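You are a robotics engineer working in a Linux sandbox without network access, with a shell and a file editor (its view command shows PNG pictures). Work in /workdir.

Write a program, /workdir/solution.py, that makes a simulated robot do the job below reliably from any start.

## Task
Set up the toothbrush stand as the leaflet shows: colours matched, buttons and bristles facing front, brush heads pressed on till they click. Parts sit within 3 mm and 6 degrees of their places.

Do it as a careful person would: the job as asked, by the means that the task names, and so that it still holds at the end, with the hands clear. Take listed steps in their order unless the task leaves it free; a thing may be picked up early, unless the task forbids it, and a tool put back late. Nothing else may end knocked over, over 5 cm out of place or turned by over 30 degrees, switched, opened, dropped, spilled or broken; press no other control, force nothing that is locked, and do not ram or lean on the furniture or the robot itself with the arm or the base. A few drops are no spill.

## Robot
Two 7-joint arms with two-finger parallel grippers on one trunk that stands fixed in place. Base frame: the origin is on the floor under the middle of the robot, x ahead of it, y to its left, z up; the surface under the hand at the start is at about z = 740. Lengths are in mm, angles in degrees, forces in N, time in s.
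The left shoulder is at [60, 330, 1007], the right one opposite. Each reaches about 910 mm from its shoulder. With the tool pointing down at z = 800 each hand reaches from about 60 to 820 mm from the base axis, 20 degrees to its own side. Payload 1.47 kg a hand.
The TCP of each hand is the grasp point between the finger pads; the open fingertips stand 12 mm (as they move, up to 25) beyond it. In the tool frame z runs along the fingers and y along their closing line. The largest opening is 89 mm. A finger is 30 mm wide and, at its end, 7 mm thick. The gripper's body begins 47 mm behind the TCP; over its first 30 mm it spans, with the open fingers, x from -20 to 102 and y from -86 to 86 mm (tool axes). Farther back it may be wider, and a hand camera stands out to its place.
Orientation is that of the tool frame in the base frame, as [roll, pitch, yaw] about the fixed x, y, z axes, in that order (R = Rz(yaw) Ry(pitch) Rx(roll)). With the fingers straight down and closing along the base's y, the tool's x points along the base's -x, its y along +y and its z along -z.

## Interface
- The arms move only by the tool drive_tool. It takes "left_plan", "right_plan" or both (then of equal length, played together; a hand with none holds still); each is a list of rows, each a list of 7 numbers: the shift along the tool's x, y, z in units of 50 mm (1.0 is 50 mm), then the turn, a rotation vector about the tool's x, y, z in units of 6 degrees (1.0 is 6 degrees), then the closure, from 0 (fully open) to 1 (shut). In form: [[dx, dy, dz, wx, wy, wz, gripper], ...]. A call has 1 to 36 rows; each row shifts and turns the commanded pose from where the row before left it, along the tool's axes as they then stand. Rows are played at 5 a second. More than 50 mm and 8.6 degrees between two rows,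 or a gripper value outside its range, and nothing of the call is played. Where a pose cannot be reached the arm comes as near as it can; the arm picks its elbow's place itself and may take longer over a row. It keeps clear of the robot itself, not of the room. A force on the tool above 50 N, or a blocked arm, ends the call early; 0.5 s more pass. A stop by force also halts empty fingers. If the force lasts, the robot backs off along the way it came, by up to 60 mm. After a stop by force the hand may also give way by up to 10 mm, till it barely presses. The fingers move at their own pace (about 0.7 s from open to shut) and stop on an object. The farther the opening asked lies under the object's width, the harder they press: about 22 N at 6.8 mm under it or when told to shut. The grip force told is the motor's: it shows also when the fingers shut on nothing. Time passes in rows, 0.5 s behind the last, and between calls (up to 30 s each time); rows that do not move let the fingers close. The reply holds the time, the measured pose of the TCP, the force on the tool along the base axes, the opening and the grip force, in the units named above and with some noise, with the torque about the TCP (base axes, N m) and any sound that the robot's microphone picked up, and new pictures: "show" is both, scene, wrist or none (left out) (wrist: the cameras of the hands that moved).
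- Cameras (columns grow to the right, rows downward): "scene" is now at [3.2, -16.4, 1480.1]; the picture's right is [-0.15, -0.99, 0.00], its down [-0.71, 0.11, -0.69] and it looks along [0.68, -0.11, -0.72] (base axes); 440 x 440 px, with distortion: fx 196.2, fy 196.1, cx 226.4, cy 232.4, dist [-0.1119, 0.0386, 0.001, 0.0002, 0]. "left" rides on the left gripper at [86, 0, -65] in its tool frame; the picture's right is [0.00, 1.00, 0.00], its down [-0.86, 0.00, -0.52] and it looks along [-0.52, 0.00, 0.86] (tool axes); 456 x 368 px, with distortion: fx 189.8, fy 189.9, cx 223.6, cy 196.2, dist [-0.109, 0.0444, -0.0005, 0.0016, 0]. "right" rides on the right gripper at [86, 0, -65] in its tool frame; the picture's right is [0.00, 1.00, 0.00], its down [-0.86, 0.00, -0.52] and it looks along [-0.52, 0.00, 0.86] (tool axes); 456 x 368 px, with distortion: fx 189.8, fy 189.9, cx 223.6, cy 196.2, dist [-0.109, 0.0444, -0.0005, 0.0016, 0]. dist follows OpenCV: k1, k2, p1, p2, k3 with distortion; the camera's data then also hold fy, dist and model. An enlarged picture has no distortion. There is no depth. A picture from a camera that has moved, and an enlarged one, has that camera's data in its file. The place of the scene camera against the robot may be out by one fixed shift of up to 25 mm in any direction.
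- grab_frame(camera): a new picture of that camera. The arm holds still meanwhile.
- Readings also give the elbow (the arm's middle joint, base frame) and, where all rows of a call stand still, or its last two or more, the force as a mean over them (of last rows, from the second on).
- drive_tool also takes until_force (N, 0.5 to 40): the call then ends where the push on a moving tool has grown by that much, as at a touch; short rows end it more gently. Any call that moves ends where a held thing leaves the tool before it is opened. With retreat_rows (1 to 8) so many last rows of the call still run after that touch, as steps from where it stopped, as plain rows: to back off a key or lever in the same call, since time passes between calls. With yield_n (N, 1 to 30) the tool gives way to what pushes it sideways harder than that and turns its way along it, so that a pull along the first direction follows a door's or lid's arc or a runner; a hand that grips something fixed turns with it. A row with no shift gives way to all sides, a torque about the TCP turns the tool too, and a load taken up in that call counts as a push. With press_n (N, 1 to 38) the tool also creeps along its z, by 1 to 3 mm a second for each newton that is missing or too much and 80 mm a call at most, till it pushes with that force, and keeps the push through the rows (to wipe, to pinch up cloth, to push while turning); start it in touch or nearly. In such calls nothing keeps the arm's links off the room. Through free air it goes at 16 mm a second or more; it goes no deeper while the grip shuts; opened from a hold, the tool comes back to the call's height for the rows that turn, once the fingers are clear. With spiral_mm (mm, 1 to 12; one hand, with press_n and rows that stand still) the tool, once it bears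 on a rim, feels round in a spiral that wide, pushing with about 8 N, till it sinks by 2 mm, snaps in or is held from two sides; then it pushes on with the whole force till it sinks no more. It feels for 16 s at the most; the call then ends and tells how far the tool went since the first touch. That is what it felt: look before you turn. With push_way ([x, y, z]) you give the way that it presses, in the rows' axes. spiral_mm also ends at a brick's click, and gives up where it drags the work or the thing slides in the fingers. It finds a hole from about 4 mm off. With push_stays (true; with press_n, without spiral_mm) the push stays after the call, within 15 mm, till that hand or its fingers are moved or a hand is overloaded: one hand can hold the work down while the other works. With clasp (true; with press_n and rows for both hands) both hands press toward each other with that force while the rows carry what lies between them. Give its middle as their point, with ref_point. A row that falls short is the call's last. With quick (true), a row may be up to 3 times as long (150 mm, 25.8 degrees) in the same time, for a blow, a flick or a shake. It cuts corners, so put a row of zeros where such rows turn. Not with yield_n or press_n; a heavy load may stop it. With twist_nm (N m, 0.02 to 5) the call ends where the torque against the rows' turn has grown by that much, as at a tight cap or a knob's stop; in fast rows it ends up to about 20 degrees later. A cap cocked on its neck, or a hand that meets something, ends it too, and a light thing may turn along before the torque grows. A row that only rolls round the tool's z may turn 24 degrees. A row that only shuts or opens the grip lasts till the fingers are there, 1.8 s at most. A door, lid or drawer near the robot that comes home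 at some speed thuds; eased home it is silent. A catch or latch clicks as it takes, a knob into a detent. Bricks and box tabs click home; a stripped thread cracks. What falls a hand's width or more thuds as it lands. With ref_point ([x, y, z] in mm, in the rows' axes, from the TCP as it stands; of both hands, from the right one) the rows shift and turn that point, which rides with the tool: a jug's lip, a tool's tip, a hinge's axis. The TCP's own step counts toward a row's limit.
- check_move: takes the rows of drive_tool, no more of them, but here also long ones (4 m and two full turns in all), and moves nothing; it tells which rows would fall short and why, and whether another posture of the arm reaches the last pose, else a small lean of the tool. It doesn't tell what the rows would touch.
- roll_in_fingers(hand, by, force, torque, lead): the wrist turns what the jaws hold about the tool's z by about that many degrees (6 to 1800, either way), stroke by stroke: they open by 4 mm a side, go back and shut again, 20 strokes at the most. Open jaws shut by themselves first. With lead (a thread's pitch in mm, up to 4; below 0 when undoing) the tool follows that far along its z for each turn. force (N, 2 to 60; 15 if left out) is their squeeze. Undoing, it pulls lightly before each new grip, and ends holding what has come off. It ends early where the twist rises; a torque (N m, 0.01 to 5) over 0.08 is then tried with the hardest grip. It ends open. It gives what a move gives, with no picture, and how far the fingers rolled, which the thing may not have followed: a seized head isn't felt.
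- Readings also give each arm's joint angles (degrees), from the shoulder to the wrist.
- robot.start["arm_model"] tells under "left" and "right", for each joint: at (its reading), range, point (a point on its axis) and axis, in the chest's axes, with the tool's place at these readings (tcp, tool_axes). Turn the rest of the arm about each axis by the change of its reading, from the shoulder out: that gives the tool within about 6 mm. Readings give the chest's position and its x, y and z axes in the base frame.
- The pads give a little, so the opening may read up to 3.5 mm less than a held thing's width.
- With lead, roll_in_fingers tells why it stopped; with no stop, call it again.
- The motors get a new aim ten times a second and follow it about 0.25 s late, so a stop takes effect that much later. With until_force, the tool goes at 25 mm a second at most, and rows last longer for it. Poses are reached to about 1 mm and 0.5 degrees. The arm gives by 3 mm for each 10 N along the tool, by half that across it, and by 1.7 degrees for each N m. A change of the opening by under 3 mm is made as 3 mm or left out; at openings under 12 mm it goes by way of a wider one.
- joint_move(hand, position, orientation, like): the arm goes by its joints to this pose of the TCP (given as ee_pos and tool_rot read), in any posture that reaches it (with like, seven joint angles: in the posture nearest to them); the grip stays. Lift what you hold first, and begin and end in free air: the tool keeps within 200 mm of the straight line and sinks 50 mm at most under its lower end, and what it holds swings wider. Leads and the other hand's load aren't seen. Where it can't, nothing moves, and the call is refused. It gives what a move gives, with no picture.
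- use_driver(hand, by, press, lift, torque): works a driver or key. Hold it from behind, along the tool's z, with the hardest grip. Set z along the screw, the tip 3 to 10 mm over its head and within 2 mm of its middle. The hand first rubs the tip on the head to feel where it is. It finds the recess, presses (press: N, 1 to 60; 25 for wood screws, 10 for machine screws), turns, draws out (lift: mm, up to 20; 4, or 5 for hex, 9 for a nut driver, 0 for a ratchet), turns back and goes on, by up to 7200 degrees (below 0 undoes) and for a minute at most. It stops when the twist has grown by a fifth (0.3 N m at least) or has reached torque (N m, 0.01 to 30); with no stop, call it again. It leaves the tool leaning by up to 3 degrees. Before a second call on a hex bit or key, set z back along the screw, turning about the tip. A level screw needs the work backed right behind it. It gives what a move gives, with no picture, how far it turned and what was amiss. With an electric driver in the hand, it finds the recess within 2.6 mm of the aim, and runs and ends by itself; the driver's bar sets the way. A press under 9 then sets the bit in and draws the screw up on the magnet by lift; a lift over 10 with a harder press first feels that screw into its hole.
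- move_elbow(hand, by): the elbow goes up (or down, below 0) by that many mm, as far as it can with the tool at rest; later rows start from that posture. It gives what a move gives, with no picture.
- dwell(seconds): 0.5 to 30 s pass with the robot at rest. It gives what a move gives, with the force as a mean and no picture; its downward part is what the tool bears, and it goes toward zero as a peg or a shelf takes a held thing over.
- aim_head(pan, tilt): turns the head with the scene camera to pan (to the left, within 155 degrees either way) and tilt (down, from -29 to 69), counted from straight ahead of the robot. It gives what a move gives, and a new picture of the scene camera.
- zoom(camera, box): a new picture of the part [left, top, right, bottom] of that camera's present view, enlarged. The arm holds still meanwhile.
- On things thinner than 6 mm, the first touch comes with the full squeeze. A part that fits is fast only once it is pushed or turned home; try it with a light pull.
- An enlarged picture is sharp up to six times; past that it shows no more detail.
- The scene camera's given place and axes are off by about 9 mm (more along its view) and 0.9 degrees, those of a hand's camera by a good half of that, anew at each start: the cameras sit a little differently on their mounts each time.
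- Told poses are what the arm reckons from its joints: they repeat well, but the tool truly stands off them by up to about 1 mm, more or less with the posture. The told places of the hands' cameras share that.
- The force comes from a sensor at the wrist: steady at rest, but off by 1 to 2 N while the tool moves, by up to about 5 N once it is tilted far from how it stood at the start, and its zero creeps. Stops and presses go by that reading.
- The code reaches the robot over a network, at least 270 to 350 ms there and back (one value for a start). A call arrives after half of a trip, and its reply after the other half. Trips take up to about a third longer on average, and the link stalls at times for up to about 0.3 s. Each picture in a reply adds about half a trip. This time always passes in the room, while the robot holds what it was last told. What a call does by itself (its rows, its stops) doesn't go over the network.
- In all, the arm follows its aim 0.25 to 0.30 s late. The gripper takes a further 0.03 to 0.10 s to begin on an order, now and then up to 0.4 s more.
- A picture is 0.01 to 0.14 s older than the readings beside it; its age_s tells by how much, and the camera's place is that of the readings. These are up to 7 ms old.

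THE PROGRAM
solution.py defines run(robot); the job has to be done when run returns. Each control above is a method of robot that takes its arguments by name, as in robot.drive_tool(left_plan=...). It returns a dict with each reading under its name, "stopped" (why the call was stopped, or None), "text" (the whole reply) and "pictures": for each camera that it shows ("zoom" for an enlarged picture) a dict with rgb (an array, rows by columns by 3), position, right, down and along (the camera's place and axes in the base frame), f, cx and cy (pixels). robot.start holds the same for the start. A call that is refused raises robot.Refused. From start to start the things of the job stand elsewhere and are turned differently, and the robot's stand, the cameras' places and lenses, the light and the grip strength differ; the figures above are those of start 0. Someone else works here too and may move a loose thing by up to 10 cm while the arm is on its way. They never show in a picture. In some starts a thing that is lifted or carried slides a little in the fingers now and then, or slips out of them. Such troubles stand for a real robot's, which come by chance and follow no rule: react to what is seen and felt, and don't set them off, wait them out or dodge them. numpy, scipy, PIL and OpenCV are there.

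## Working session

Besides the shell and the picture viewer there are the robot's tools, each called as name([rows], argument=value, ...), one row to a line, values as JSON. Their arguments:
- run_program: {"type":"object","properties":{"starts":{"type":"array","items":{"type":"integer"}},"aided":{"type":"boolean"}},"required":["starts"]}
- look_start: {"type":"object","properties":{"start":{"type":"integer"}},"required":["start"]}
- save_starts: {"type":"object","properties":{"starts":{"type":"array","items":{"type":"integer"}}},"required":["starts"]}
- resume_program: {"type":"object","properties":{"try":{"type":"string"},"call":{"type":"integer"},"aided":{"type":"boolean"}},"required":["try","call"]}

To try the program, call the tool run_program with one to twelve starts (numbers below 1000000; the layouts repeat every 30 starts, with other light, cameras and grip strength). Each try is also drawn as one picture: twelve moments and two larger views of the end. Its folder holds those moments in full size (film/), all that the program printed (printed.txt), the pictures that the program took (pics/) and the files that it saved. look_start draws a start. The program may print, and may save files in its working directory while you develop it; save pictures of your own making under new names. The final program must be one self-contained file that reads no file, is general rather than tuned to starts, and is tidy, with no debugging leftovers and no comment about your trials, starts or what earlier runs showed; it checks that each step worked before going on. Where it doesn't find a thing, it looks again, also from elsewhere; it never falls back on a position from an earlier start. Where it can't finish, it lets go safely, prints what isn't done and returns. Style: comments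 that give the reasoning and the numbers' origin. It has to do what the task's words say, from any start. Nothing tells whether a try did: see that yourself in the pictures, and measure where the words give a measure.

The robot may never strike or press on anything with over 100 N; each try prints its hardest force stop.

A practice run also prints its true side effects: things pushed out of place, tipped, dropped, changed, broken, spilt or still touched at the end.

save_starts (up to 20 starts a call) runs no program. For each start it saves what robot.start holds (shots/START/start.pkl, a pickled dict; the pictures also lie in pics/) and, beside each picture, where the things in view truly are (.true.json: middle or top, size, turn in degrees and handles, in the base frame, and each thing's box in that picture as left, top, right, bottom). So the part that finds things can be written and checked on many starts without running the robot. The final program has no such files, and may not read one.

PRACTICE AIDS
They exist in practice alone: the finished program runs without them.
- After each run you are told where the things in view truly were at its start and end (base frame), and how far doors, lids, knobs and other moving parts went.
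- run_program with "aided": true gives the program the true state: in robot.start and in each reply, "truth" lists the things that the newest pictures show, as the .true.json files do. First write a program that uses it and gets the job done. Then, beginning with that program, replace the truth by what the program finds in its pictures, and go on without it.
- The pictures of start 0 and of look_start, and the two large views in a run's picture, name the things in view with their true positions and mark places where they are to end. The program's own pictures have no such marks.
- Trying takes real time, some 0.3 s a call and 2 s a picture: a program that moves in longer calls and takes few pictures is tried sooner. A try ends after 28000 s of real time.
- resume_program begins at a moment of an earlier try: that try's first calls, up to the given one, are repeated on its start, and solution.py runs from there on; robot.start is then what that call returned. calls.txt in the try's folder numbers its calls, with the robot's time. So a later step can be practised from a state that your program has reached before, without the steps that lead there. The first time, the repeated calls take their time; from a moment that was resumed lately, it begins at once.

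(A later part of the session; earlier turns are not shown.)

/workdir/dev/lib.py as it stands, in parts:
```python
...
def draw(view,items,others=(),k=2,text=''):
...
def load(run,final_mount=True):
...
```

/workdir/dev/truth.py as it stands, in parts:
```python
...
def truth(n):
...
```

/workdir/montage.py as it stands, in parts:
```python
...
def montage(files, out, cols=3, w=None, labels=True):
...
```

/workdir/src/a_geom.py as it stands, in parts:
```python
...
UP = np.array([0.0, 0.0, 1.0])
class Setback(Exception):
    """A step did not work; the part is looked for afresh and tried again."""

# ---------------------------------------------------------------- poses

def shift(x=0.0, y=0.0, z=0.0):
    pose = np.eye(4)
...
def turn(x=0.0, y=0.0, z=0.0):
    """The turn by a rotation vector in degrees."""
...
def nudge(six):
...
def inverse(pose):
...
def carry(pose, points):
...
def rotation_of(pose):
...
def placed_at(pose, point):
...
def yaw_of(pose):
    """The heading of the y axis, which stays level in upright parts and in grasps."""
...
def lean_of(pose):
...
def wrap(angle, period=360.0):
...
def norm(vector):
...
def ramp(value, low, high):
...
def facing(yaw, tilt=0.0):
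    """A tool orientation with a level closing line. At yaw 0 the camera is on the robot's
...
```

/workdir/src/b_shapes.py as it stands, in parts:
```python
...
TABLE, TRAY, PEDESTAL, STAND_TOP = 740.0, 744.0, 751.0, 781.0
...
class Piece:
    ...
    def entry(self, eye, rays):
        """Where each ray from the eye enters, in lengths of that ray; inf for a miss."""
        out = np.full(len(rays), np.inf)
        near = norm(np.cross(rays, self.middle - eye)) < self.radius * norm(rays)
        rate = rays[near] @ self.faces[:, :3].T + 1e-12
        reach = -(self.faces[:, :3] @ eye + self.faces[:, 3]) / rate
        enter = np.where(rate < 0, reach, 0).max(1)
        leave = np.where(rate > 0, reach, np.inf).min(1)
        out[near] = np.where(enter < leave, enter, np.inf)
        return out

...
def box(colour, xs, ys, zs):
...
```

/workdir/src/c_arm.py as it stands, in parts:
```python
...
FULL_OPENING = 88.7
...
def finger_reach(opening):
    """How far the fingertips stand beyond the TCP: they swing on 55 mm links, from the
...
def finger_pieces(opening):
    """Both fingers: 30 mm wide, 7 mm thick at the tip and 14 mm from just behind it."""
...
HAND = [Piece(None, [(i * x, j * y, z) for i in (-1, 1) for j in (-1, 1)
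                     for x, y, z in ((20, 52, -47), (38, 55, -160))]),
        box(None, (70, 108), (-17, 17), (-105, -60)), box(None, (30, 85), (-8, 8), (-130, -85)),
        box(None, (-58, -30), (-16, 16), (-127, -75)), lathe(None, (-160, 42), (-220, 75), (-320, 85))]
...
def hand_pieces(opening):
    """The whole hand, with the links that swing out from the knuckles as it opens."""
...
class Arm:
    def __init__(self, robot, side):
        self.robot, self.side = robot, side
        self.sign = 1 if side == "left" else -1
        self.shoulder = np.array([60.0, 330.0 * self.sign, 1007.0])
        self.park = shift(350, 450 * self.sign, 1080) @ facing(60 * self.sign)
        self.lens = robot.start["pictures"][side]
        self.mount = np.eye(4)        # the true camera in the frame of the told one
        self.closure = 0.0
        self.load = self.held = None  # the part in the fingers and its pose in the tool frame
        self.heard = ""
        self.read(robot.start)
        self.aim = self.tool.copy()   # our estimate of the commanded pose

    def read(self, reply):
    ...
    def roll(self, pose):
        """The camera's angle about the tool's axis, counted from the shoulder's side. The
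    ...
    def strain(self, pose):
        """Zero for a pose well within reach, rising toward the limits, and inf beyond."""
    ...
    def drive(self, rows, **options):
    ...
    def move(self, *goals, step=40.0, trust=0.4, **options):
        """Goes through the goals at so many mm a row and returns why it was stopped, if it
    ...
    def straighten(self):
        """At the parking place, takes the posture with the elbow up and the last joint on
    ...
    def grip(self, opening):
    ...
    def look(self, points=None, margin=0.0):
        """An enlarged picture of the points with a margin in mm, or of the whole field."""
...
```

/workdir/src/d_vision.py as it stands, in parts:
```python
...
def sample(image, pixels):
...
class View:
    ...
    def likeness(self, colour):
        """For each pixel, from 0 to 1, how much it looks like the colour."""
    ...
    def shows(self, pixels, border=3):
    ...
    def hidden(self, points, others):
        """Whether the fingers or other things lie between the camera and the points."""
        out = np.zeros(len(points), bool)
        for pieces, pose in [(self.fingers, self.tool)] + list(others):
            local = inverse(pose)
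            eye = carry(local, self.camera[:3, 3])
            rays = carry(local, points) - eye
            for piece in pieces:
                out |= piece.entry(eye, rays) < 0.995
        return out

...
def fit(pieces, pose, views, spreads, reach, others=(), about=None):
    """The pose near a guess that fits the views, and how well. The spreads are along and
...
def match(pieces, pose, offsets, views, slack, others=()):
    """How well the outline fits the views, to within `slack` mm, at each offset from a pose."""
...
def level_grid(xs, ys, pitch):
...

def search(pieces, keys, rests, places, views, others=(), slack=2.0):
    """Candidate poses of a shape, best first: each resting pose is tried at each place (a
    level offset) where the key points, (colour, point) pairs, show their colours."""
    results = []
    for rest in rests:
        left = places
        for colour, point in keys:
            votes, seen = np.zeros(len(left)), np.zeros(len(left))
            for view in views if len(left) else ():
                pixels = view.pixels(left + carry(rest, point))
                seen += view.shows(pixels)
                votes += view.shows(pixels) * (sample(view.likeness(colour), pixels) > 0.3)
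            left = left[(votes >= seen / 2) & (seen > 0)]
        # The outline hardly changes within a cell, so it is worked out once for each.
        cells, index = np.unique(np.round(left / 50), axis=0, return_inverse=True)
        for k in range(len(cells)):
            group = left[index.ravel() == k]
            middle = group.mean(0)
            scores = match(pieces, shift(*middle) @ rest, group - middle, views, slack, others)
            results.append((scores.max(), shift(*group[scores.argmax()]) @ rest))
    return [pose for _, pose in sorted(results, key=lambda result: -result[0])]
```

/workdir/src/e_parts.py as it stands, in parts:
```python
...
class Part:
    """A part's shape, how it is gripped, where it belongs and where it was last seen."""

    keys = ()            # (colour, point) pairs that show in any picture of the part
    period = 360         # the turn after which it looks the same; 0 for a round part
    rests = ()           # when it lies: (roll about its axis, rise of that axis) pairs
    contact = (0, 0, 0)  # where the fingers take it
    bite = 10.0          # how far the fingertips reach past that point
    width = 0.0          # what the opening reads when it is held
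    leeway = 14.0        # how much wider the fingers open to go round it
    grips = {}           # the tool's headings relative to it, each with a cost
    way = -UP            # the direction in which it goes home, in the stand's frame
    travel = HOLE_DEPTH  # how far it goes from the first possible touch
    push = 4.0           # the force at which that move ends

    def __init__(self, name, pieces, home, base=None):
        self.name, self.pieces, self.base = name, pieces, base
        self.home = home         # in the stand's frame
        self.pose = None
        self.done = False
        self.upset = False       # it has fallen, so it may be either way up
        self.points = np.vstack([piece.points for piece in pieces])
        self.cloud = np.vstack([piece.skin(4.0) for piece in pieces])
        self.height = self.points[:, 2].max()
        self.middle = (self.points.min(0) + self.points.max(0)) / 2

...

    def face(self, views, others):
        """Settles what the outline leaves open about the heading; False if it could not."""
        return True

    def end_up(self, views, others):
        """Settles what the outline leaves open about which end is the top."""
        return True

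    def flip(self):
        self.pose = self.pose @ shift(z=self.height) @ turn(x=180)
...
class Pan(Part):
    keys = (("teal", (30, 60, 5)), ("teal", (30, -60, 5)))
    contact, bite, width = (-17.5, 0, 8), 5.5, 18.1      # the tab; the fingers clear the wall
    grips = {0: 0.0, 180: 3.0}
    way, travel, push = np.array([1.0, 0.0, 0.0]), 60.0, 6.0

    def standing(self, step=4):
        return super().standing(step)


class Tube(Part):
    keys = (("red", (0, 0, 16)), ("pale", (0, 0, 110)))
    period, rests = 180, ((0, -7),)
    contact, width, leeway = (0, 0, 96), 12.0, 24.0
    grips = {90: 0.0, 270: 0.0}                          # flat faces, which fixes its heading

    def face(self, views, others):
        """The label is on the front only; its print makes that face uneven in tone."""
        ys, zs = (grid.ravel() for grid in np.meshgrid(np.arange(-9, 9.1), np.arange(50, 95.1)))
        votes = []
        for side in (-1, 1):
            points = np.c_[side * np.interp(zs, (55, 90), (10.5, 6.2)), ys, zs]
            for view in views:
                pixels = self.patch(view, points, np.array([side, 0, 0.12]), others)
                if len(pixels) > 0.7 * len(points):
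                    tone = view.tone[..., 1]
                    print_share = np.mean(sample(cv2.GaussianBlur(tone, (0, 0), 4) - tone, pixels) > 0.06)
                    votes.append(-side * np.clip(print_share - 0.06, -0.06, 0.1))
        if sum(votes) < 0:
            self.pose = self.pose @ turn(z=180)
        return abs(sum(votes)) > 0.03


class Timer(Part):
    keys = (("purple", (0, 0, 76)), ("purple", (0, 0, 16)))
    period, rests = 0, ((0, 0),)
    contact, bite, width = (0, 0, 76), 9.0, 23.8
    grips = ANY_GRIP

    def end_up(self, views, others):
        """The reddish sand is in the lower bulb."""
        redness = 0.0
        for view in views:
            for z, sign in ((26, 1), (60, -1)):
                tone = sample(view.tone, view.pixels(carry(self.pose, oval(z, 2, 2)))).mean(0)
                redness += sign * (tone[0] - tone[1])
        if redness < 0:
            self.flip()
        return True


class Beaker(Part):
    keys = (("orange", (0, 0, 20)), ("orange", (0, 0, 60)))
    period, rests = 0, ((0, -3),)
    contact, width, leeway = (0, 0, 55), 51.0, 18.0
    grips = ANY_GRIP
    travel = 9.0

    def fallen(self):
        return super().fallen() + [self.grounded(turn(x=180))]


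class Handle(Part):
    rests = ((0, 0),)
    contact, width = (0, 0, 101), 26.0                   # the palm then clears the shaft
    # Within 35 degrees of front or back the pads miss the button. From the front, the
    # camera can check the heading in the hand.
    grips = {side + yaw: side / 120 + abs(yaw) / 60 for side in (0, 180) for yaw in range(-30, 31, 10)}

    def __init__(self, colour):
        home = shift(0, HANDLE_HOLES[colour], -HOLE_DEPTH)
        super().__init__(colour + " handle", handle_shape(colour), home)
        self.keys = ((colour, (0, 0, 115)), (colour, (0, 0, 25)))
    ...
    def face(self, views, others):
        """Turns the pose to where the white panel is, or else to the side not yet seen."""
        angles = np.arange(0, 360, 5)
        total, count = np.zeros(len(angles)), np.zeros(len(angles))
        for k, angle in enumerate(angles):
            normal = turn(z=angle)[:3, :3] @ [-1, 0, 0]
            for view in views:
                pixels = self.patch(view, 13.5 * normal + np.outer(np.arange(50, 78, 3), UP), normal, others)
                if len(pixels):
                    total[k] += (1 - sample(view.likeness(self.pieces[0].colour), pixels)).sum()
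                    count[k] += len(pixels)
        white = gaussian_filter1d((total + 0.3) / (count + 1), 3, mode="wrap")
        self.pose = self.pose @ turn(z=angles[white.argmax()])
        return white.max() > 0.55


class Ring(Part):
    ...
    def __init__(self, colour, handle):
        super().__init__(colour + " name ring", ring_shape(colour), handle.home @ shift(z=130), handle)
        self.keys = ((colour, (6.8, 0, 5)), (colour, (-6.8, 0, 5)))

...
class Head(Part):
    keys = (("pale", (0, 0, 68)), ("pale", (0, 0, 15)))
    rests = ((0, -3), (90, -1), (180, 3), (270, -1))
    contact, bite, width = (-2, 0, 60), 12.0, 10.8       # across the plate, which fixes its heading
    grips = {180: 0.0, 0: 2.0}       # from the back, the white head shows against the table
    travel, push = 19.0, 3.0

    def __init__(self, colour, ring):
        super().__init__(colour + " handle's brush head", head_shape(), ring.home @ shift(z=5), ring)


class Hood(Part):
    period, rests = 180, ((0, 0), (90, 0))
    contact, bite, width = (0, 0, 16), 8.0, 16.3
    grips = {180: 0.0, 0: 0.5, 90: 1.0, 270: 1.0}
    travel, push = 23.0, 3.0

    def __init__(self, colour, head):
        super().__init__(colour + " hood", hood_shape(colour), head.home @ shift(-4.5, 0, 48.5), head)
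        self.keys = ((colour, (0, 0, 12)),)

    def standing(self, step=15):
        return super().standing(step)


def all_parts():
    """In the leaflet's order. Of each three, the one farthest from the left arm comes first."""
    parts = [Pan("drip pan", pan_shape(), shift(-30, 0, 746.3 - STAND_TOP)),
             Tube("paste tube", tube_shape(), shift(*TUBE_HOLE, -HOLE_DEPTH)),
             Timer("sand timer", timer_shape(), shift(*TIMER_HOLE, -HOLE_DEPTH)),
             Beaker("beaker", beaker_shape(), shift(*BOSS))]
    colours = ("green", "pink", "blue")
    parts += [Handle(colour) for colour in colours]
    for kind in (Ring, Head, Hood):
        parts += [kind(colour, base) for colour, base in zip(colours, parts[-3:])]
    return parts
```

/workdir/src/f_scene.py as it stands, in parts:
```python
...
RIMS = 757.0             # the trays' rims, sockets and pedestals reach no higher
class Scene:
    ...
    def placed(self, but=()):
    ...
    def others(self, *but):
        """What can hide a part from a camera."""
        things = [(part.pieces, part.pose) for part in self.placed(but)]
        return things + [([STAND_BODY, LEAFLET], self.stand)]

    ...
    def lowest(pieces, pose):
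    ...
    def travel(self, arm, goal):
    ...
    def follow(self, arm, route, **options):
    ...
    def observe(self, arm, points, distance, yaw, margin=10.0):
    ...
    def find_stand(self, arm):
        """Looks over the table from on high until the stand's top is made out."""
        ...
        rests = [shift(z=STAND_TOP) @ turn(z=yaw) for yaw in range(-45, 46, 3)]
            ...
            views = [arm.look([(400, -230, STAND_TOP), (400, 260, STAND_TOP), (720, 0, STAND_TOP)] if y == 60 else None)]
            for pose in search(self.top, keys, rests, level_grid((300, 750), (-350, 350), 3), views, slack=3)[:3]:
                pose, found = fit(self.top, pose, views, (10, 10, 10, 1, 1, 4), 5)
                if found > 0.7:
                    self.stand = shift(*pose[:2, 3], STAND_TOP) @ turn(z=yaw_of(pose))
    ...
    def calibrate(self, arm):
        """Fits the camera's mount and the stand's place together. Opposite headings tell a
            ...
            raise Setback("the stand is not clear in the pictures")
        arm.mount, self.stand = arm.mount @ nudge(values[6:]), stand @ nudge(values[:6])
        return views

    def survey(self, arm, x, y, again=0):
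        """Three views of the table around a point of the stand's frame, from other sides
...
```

```bash
cd /workdir && python3 - <<'E'
s=open('/workdir/src/d_vision.py').read()
a=s.index('def search(')
s=s[:a]+'''def showing(colour, points, views, others):
    """Whether points have a colour in at least half of the views that see them."""
    votes = np.array([view.shows(pixels) & (sample(view.likeness(colour), pixels) > 0.3)
                      for view in views for pixels in [view.pixels(points)]])
    some = np.flatnonzero(votes.any(0))
    seen = np.array([view.shows(view.pixels(points[some])) & ~view.hidden(points[some], others) for view in views])
    return some[(votes[:, some] & seen).sum(0) >= np.maximum(seen.sum(0) / 2, 1)]


def search(pieces, keys, rests, places, views, others=(), slack=2.0):
    """Candidate poses of a shape, best first. Each resting pose is tried at each of the
    level places where its key points, (colour, point) pairs, show their colours."""
    results, by_height = [], {}
    for rest in rests:
        x, y, z = carry(rest, keys[0][1])
        if round(z) not in by_height:
            by_height[round(z)] = places[showing(keys[0][0], places + z * UP, views, others)]
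        left = by_height[round(z)] - [x, y, 0]
        for colour, point in keys[1:]:
            if len(left):
                left = left[showing(colour, left + carry(rest, point), views, others)]
        # The outline hardly changes within a cell, so it is worked out once for each.
        cells, index = np.unique(np.round(left / 50), axis=0, return_inverse=True)
        for k in range(len(cells)):
            group = left[index.ravel() == k]
            middle = group.mean(0)
            scores = match(pieces, shift(*middle) @ rest, group - middle, views, slack, others)
            results.append((scores.max(), shift(*group[scores.argmax()]) @ rest))
    return [pose for _, pose in sorted(results, key=lambda result: -result[0])]
'''
s=s.replace('''            rays = carry(local, points) - eye
            for piece in pieces:
                out |= piece.entry(eye, rays) < 0.995
''','''            rays = carry(local, points) - eye
            for piece in pieces:
                out |= piece.entry(eye, rays) < 0.995
''')
open('/workdir/src/d_vision.py','w').write(s)

s=open('/workdir/src/b_shapes.py').read()
s=s.replace('''        near = norm(np.cross(rays, self.middle - eye)) < self.radius * norm(rays)
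''','''        ahead = self.middle - eye
        near = (rays @ ahead) ** 2 > (ahead @ ahead - self.radius ** 2) * (rays ** 2).sum(1)
        if not near.any():
            return out
''')
open('/workdir/src/b_shapes.py','w').write(s)

s=open('/workdir/src/f_scene.py').read()
s=s.replace('''            for pose in search(self.top, keys, rests, level_grid((300, 750), (-350, 350), 3), views, slack=3)[:3]:
                pose, found = fit(self.top, pose, views, (10, 10, 10, 1, 1, 4), 5)
                if found > 0.7:''','''            for pose in search(self.top, keys, rests, level_grid((300, 780), (-450, 300), 3), views, slack=3)[:1]:
                pose, found = fit(self.top, pose, views, (10, 10, 10, 1, 1, 4), 5)
                if found > 0.55:''')
s=s.replace('''        things = [(part.pieces, part.pose) for part in self.placed(but)]''','''        things = [(part.pieces, part.pose) for part in self.placed(but) if part.sure]''')
s=s.replace('''        arm.mount, self.stand = arm.mount @ nudge(values[6:]), stand @ nudge(values[:6])
        return views''','''        arm.mount = arm.mount @ nudge(values[6:])
        arm.stand = self.stand = stand @ nudge(values[:6])''')
a=s.index('    def survey(')
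s=s[:a]
open('/workdir/src/f_scene.py','w').write(s)

s=open('/workdir/src/c_arm.py').read()
s=s.replace('''        self.closure = 0.0
''','''        self.stand = None             # the stand's pose as this arm reckons it
        self.closure = 0.0
''',1)
open('/workdir/src/c_arm.py','w').write(s)

s=open('/workdir/src/e_parts.py').read()
s=s.replace('''    def __init__(self, name, pieces, home, base=None):
        self.name, self.pieces, self.base = name, pieces, base
        self.home = home         # in the stand's frame
        self.pose = None
        self.done = False
''','''    socketed = False     # on its tray, a socket may hide its foot
    side = 1             # the side of the stand on which to look for it first

    def __init__(self, name, pieces, home, base=None, host=None):
        self.name, self.pieces = name, pieces
        self.home = home         # in the stand's frame
        self.base = base         # the part that must be in place before it
        self.host = host         # the part that it goes over
        self.pose = None
        self.sure = False        # it was at that pose when last looked at
        self.faced = False       # its heading is settled
        self.done = False
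''').replace("the force at which that move ends\n\n    socketed","the force at which that move ends\n    socketed")
s=s.replace('''    def face(self, views, others):
        """Settles what the outline leaves open about the heading; False if it could not."""
        return True
''','''    def face(self, views, others):
        """Settles the heading, where fitting alone could stop at a wrong one. Returns False
        if the views do not tell."""
        poses = [fit(self.pieces, self.pose @ turn(z=yaw), views, (2, 2, 1, 0.1, 0.1, 15), 2, others)[0]
                 for yaw in self.lookalikes]
        self.pose = max(poses, key=lambda pose: match(self.pieces, pose, np.zeros((1, 3)), views, 0.5, others)[0],
                        default=self.pose)
        return True
''')
s=s.replace('''    rests = ()  ''','''    lookalikes = ()      # turns after which its outline is nearly the same
    rests = ()  ''',1)
s=s.replace('''    way, travel, push = np.array([1.0, 0.0, 0.0]), 60.0, 6.0
''','''    way, travel, push = np.array([1.0, 0.0, 0.0]), 60.0, 6.0
    side = -1
''')
s=s.replace('''    keys = (("red", (0, 0, 16)), ("pale", (0, 0, 110)))
    period, rests = 180, ((0, -7),)
''','''    keys = (("red", (0, 0, 14)), ("pale", (0, 0, 110)))
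    period, rests, socketed, side = 180, ((0, -7),), True, -1
''')
s=s.replace('''    period, rests = 0, ((0, 0),)
''','''    period, rests, socketed, side = 0, ((0, 0),), True, -1
''')
s=s.replace('''    period, rests = 0, ((0, -3),)
''','''    period, rests, side = 0, ((0, -3),), -1
''')
s=s.replace('''class Handle(Part):
    rests = ((0, 0),)
''','''class Handle(Part):
    rests, socketed = ((0, 0),), True
''')
s=s.replace('handle.home @ shift(z=130), handle)','handle.home @ shift(z=130), handle, handle)')
s=s.replace('ring.home @ shift(z=5), ring)','ring.home @ shift(z=5), ring, ring.host)')
s=s.replace('shift(-4.5, 0, 48.5), head)','shift(-4.5, 0, 48.5), head, head)')
s=s.replace('''    keys = (("pale", (0, 0, 68)), ("pale", (0, 0, 15)))
''','''    keys = (("bright", (0, 0, 69)), ("pale", (0, 0, 15)))
    lookalikes = range(0, 360, 45)
''')
s=s.replace('''    period, rests = 180, ((0, 0), (90, 0))
''','''    period, lookalikes, rests = 180, (0, 90), ((0, 0), (90, 0))
''')
s=s.replace('''    def standing(self, step=15):
        return super().standing(step)


def all_parts''','''
def all_parts''')
s=s.replace('''        self.pose = self.pose @ turn(z=angles[white.argmax()])
        return white.max() > 0.55
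''','''        if white.max() > 0.55 or not self.faced:
            self.pose = self.pose @ turn(z=angles[white.argmax()])
        return white.max() > 0.55
''')
s=s.replace('''        if sum(votes) < 0:
''','''        if sum(votes) < -0.03 or (sum(votes) < 0 and not self.faced):
''')
open('/workdir/src/e_parts.py','w').write(s)
E
cat > src/g_find.py <<'E'

# ---------------------------------------------------------------- the scene: finding the parts

SOCKETS = [box(None, (-2000, 2000), (-2000, 2000), (700, RIMS))], np.eye(4)
UPRIGHT = 20.0           # a part that leans less than this is gripped as if it stood
SEEN = 0.6               # the share of its outline that must fit for a part to count as seen


def apart(a, b, point=(0, 0, 0)):
    """How far a point moves between two poses, and by how much they differ in turn."""
    return norm(carry(a, point) - carry(b, point)), norm(rotation_of(inverse(a) @ b))


class Finder(Scene):
    def screens(self, part, pose):
        """What can hide the part in that pose."""
        standing = part.socketed and lean_of(pose) < UPRIGHT and pose[2, 3] < RIMS - 5
        return self.others(part) + [SOCKETS] * int(standing)

    def measure(self, part, pose, views, reach=4.0, lean=None):
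        """Fits a part near a pose. One that stands on a level surface cannot lean."""
        if lean is None:
            lean = 0.05 if lean_of(pose) < 1 else 6.0
        spin = 0.01 if not part.period else 10.0
        about = placed_at(pose, carry(pose, part.middle)) if lean_of(pose) > UPRIGHT else pose
        spreads = (4, 4, 2 if lean_of(pose) < UPRIGHT else 4, lean, lean, spin)
        return fit(part.pieces, pose, views, spreads, reach, self.screens(part, pose), about)

    def confirm(self, part, views, **options):
        pose, found = self.measure(part, part.pose, views, **options)
        part.sure = found > SEEN
        if part.sure:
            part.pose = pose
        return part.sure

    def seek(self, part, views, centre, span, fallen):
        """Searches the views for the part, standing or fallen, within a span of a point."""
        places = level_grid((centre[0] - span, centre[0] + span), (centre[1] - span, centre[1] + span), 2.0)
        local = carry(inverse(self.stand), places)
        on_stand = (np.abs(local[:, 0] - 34) < 64) & (np.abs(local[:, 1]) < 115)
        levels = [((TABLE + TRAY) / 2, places[~on_stand]), (STAND_TOP, places[on_stand])]
        if isinstance(part, Ring) and not fallen:
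            levels.append((PEDESTAL, places[~on_stand]))
        rests = part.fallen() if fallen else part.standing()
        starts = [] if fallen else [self.seat(part)]
        for z, spots in levels:
            if len(spots):
                others = self.screens(part, shift(z=z) @ rests[0]) if rests else []
                ranked = search(part.pieces, part.keys, [shift(z=z) @ rest for rest in rests], spots, views, others)
                starts += [pose for pose in ranked[:40] if self.is_free(part, pose)][:4]
        best = SEEN
        for start in starts:
            pose, found = self.measure(part, start, views, lean=8.0 if fallen else None)
            if found > best and self.is_free(part, pose):
                best, part.pose, part.sure, part.faced = found, pose, True, False
        return part.sure

    def is_free(self, part, pose):
        """Whether no other part is known to take up that room."""
        middle = carry(pose, part.cloud).mean(0, keepdims=True)
        return all(self.room(other.pieces, other.pose, middle) > 0
                   for other in self.placed((part, part.host, part.base)) if other.sure)

    def seat(self, part, stand=None):
        """The part's place: on its host where that stands now, or else on the stand."""
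        stand = self.stand if stand is None else stand
        if part.host is None or not part.host.done:
            return stand @ part.home
        return part.host.pose @ inverse(part.host.home) @ part.home

    def survey(self, x, y, again=0):
        """Looks at the table around a point of the stand's frame from three sides, other
        ones each time it is asked again, and brings the loose parts' places up to date."""
        centre = carry(self.stand, (x, y, 0))
        arm = self.arms[int(centre[1] > 0)]
        corners = [centre + (i * 140, j * 140, z - STAND_TOP) for i in (-1, 1) for j in (-1, 1) for z in (TABLE, 790)]
        views = [self.observe(arm, corners, 330, (yaw + 45 * again) * arm.sign, 0) for yaw in (20, 110, 200)]
        self.take_stock(views, centre)

    def take_stock(self, views, centre):
        loose = [part for part in self.parts if not part.done]
        for part in loose:
            if part.sure and np.abs(part.pose[:2, 3] - centre[:2]).max() < 150 and not self.confirm(part, views):
                part.upset = True
        # Tall parts first: once known, they explain what they hide of the others.
        missing = sorted((part for part in loose if not part.sure), key=lambda part: -part.height)
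        for fallen in (False, True):
            for part in missing:
                if not part.sure and (part.upset or not fallen) and self.seek(part, views, centre, 200, fallen):
                    self.settle(part, views)

    def settle(self, part, views):
        """Reads from the views what the outline leaves open."""
        others = self.screens(part, part.pose)
        if part.upset and part.end_up(views, others):
            part.upset = False
        if lean_of(part.pose) < UPRIGHT:
            part.faced |= part.face(views, others)

    def find(self, part, near=None):
        """Surveys first where the part was last, then ever farther from there."""
        first = np.array([-10.0, 290.0 * part.side]) if near is None else carry(inverse(self.stand), near)[:2]
        areas = [(-10, 290), (-10, -290), (-70, 0), (-100, 480), (-100, -480), (170, 420), (170, -420)]
        areas.sort(key=lambda area: norm(area - first))
        if near is not None:
            areas.insert(0, np.clip(first, (-90, -480), (20, 480)))
        for again in range(2):
            for x, y in areas:
                try:
                    self.survey(x, y, again)
                except Setback:
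                    continue
                if part.sure:
                    return
                part.upset = True
        raise Lost("it is nowhere to be seen")

E
cat > src/h_job.py <<'E'

# ---------------------------------------------------------------- the job

GAP = 12.0               # how far short of its first touch a carried part stops


class Job(Finder):
    def grasp(self, part, pose, yaw, tilt):
        """The tool's pose in the part's frame for an upright part's grip. It is raised where
        the fingers would touch the surface that the part stands on."""
        tool = pose @ shift(*part.contact) @ facing(yaw, tilt) @ shift(z=part.bite - finger_reach(part.width))
        floor = self.floor(part, pose)
        return inverse(pose) @ shift(z=max(0, floor + 0.7 - self.lowest(finger_pieces(part.width), tool))) @ tool

    def floor(self, part, pose):
        bottom = self.lowest(part.pieces, pose)
        return bottom if abs(bottom - STAND_TOP) < 4 else min(bottom, TRAY)

    def plan(self, part, grasps, goals, opening):
        """The easiest arm, grasp and goal among (cost, pose) options that is within reach
        and leaves the hand room, at both ends and on the way up from them."""
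        hand = hand_pieces(round(opening))
        cloud = self.cloud(part, part.host)
        own = np.vstack([part.cloud] + ([carry(inverse(part.home) @ part.host.home, part.host.cloud)] if part.host else []))

        def crowding(tool):
            if self.lowest(hand[2:], tool) < RIMS:
                return np.inf
            room = min(self.room(hand, shift(z=up) @ tool, cloud) for up in (0, 15, 30, 50, 75, 100, 130))
            return 4 * ramp(room, 8, 0.5) if room > 0.5 else np.inf

        options = []
        for arm in self.arms:
            if arm.stand is None:
                continue
            for cost, grasp in grasps:
                pick = part.pose @ grasp
                cost += arm.strain(pick) + arm.strain(shift(z=60) @ pick) + 0.7 * (arm.sign != part.side)
                if cost < np.inf and self.room(HAND, grasp, own if lean_of(part.pose) < UPRIGHT else part.cloud) > 3:
                    for extra, goal in goals:
                        place = goal @ grasp
                        twist = abs(arm.roll(place) - arm.roll(pick)) / 200
                        options.append((cost + extra + twist + arm.strain(shift(z=35) @ place), arm, grasp, goal))
        best, choice, picks = np.inf, None, {}
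        for cost, arm, grasp, goal in sorted(options, key=lambda option: option[0])[:3000]:
            if cost >= best:
                break
            if id(grasp) not in picks:
                picks[id(grasp)] = crowding(part.pose @ grasp)
            cost += picks[id(grasp)]
            if cost < best:
                cost += crowding(goal @ grasp)
            if cost < best:
                best, choice = cost, (arm, grasp, goal)
        return choice

    def plan_home(self, part):
        grasps = [(cost + abs(tilt) / 10, self.grasp(part, part.pose, yaw, tilt))
                  for yaw, cost in part.grips.items() for tilt in range(-24, 25, 8)]
        period = 15 if not part.period else 180 if isinstance(part, Hood) else 360
        goals = [(0.0, self.seat(part) @ turn(z=yaw)) for yaw in range(0, 360, period)]
        return self.plan(part, grasps, goals, part.width + part.leeway + 2)

    def approach(self, arm, part, grasp, opening):
        """Looks at the part from just above the grip. True if it lies as planned for."""
        planned = part.pose
        tool = planned @ grasp
        top = carry(planned, part.points)[:, 2].max()
        rise = top + 18 - self.lowest(finger_pieces(opening), tool)
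        arm.closure = 1 - opening / FULL_OPENING
        self.travel(arm, shift(z=rise) @ tool)
        views = [arm.look(carry(planned, part.points), 14)]
        if not self.confirm(part, views, reach=5.0):
            raise Setback("it is no longer where it was")
        self.settle(part, views)
        distance, angle = apart(planned, part.pose, part.contact)
        return distance < 6 and angle < 12

    def pick(self, arm, part, grasp, widths):
        tool = part.pose @ grasp
        self.follow(arm, [placed_at(tool, (*tool[:2, 3], arm.aim[2, 3] - 5))])
        stopped = arm.move(tool, step=4, until_force=4)
        if stopped and arm.tool[2, 3] - tool[2, 3] > 2.5:
            raise Setback("the fingers met something")
        arm.grip(0)
        if not widths[0] < arm.opening < widths[1]:
            raise Setback("the fingers closed on something else")
        held = inverse(arm.tool) @ part.pose
        arm.load, arm.held = part, shift(y=-carry(held, part.contact)[1]) @ held   # the fingers centre it
        part.pose, part.sure = None, False

    def in_hand(self, arm, view):
        """Measures the held part again: it may have slid or swung between the pads."""
        part = arm.load
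        about = view.tool @ shift(*carry(arm.held, part.contact))
        spreads = (1.5, 0.3, 3, 0.5, 3, 2 if isinstance(part, Handle) else 0.2)
        best = 0.0
        for slide, swing in ((0, 0), (7, 0), (14, 0), (3, 9), (3, -9), (10, 9), (10, -9)):
            start = shift(z=-slide) @ about @ turn(y=swing) @ inverse(about) @ view.tool @ arm.held
            pose, found = fit(part.pieces, start, [view], spreads, 4, self.others(), about)
            if found > best + 0.03:
                best, held = found, inverse(view.tool) @ pose
            if best > 0.9:
                break
        if best < 0.45:
            return False
        arm.held = held
        return True

    def aim_at_seat(self, arm, part, goal):
        """Measures the held part and its place in one picture, so that the errors of arm and
        camera drop out. Returns the tool's pose that puts the part in its place."""
        pose = arm.tool @ arm.held
        lower = part.points[part.points[:, 2] < part.contact[2] + 10]
        mouth = shift(*-part.travel * self.way(part)) @ goal
        points = np.vstack([carry(pose, lower), carry(pose, [part.contact]), mouth[:3, 3]]
                           + ([goal[:3, 3] - 12 * UP] if part.host else []))
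        view = arm.look(points, 12 if part.host else 22)
        self.in_hand(arm, view)
        others = self.others(part.host) + [(part.pieces, view.tool @ arm.held)]
        if part.host:
            host = part.host
            about = placed_at(host.pose, goal[:3, 3])
            pose, found = fit(host.pieces, host.pose, [view], (1.5, 1.5, 0.2, 0.2, 0.2, 0.5), 2.5, others, about)
            if found > 0.3:
                host.pose = pose
            seat = self.seat(part)
        else:
            about = shift(*mouth[:3, 3])
            stand, found = fit(self.top, arm.stand, [view], (0.7, 0.7, 0.1, 0.01, 0.01, 0.1), 1.5, others, about)
            seat = self.seat(part, stand if found > 0.3 else arm.stand)
        pose = view.tool @ arm.held
        spin = yaw_of(pose) - yaw_of(seat)
        period = 180 if isinstance(part, Hood) else 360
        spin -= wrap(spin, period) if part.period else 0
        return seat @ turn(z=spin) @ inverse(arm.held)

    def way(self, part):
        return self.stand[:3, :3] @ part.way

    def insert(self, arm, part, goal):
        way = self.way(part)
        for attempt in range(4):
            seated = self.aim_at_seat(arm, part, goal)

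            def short(by):
                return shift(*-by * way) @ seated

            def remaining():
                return (seated[:3, 3] - arm.tool[:3, 3]) @ way

            # Corrections under 0.7 mm are ignored by an arm at rest, so they are made on the way.
            for gap in (8, 5, 3, 1.5):
                self.follow(arm, [short(part.travel + gap)], step=5, trust=0.5)
            stopped = arm.move(short(-2.5), step=1.0 if part.way[2] else 2.5, until_force=part.push)
            self.check_hold(arm, stopped)
            if isinstance(part, Head) and remaining() < 10:
                self.click(arm, short, remaining)
            elif remaining() > 2.5 and not part.host:
                stopped = arm.drive([[0.0] * 6 + [1.0]] * 5, press_n=8, spiral_mm=3,
                                    push_way=(arm.tool[:3, :3].T @ way).tolist())
                arm.aim = arm.tool.copy()
                self.check_hold(arm, stopped)
            if remaining() < 2.5:
                return
            self.follow(arm, [shift(*-(part.travel + GAP - remaining()) * way) @ arm.aim], step=8)
        raise Setback("it does not go in")

    def click(self, arm, short, remaining):
        arm.heard = ""
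        for force in (12, 22, 32):
            self.check_hold(arm, arm.move(short(-12), step=0.6, until_force=force))
            if "click" in arm.heard:
                break

    def check_hold(self, arm, stopped):
        if stopped and "left the tool" in stopped:
            raise Setback(stopped)

    def release(self, arm, opening):
        """Lets go, rises and looks whether the part has stayed as it was held."""
        part = arm.load
        part.pose, part.sure = arm.tool @ arm.held, True
        arm.load = None
        arm.grip(opening)
        top = carry(part.pose, part.points)[:, 2].max()
        rise = top + 18 - self.lowest(finger_pieces(opening), arm.tool)
        self.follow(arm, [shift(z=rise) @ arm.aim], step=15)
        view = arm.look(carry(part.pose, part.points), 14)
        if not self.confirm(part, [view], lean=1.5):
            raise Setback("it did not stay")

    def at_home(self, part):
        seat = self.seat(part)
        distance = norm(carry(part.pose, (0, 0, part.height / 2)) - carry(seat, (0, 0, part.height / 2)))
        period = 180 if isinstance(part, Hood) else 360
        spin = abs(wrap(yaw_of(part.pose) - yaw_of(self.stand), period)) if part.period else 0
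        return distance < 2.4 and spin < 4.5 and lean_of(part.pose) < 4.5

    def bring_home(self, part):
        opening = part.width + part.leeway
        for _ in range(4):
            choice = self.plan_home(part)
            if choice is None:
                raise Setback("no grip suits both its place and its seat")
            arm, grasp, goal = choice
            if self.approach(arm, part, grasp, opening) and part.faced:
                break
        self.pick(arm, part, grasp, (part.width - 3.5, part.width + 3.5))
        hover = shift(*-(part.travel + GAP) * self.way(part)) @ goal @ grasp
        self.travel(arm, hover)
        self.insert(arm, part, goal)
        self.release(arm, opening)

    def install(self, part):
        near = None
        for _ in range(8):
            try:
                if not part.sure:
                    self.find(part, near)
                if not self.at_home(part):
                    self.bring_home(part)
                if self.at_home(part):
                    part.done = True
                    return
            except Setback as setback:
                print(f"{part.name}: {setback}")
                return

    def prepare(self):
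        for arm in self.arms:
            self.follow(arm, [placed_at(arm.tool, (*arm.tool[:2, 3], 1080)), placed_at(arm.tool, arm.park[:3, 3])])
            arm.straighten()
        self.find_stand(self.arms[0])
        for arm in self.arms[::-1]:
            self.calibrate(arm)
            self.survey(-10, 290 * arm.sign)

E
python3 - <<'E'
s=open('/workdir/src/a_geom.py').read()
s=s.replace('''

# ---------------------------------------------------------------- poses''','''

class Lost(Exception):
    """A part cannot be found."""


# ---------------------------------------------------------------- poses''')
open('/workdir/src/a_geom.py','w').write(s)
E
cat > dev/t3.py <<'E'
from lib import *
run=sys.argv[1]; n=int(run.split('start')[1])%30
sc,V,d=load(run)
T=truth(n); ims=[]
for idx,y in ((eval(sys.argv[2]),-290),(eval(sys.argv[3]),290)):
    views=[V[i] for i in idx]; t=time.time()
    sc.take_stock(views,carry(sc.stand,(-10,y,0))); print('time',time.time()-t)
    for p in sc.parts:
        if p.sure and p.side*y>0:
            c=carry(p.pose,p.middle); tt=min(T,key=lambda t:norm(t['centre']-c))
            print(f"{p.name:28s}",c-tt['centre'],round(wrap(yaw_of(p.pose)-tt['yaw']-90),1),round(lean_of(p.pose),1),tt['name'],p.faced,round(sc.measure(p,p.pose,views)[1],2))
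    ims+=[draw(v,[(p.pieces,p.pose) for p in sc.parts if p.sure]) for v in views]
print('missing',[p.name for p in sc.parts if not p.sure])
montage(ims,'../tmp/t.png',3,660)
E
cd dev && python3 t3.py 010_start3 6,7,8 14,15,16
```

```text
time 16.61261248588562
drip pan                     [-2.    0.94  1.  ] -0.2 0.0 drip pan True 0.83
paste tube                   [-0.56  0.66  1.38] 0.6 0.0 mint paste tube True 0.87
sand timer                   [-1.13  0.76 -1.84] 22.0 0.0 sand timer True 0.77
beaker                       [-0.82  1.14 -0.49] 0.0 0.0 rinsing beaker True 0.91
time 31.57825207710266
green handle                 [0.88 0.6  0.66] 2.3 0.0 toothbrush handle True 0.8
pink handle                  [0.6  0.6  0.53] 3.8 0.0 toothbrush handle True 0.83
blue handle                  [0.79 1.01 0.9 ] 8.9 0.0 toothbrush handle True 0.76
green name ring              [1.19 0.99 1.09] 0.0 0.0 name ring True 0.87
pink name ring               [1.3  1.28 0.93] -0.0 0.0 name ring True 0.88
blue name ring               [1.28 0.92 1.46] 0.0 0.0 name ring True 0.98
green handle's brush head    [1.22 0.79 0.6 ] -2.8 0.1 click-on brush head True 0.8
pink handle's brush head     [1.31 1.19 0.6 ] 2.4 0.0 click-on brush head True 0.83
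blue handle's brush head     [1.32 0.74 0.92] -5.2 0.0 click-on brush head True 0.65
green hood                   [1.88 0.26 0.83] -0.5 0.0 bristle hood True 0.86
pink hood                    [1.51 0.92 0.86] -2.0 0.0 bristle hood True 0.69
blue hood                    [1.41 0.89 0.32] 0.1 0.0 bristle hood True 0.86
missing []
```

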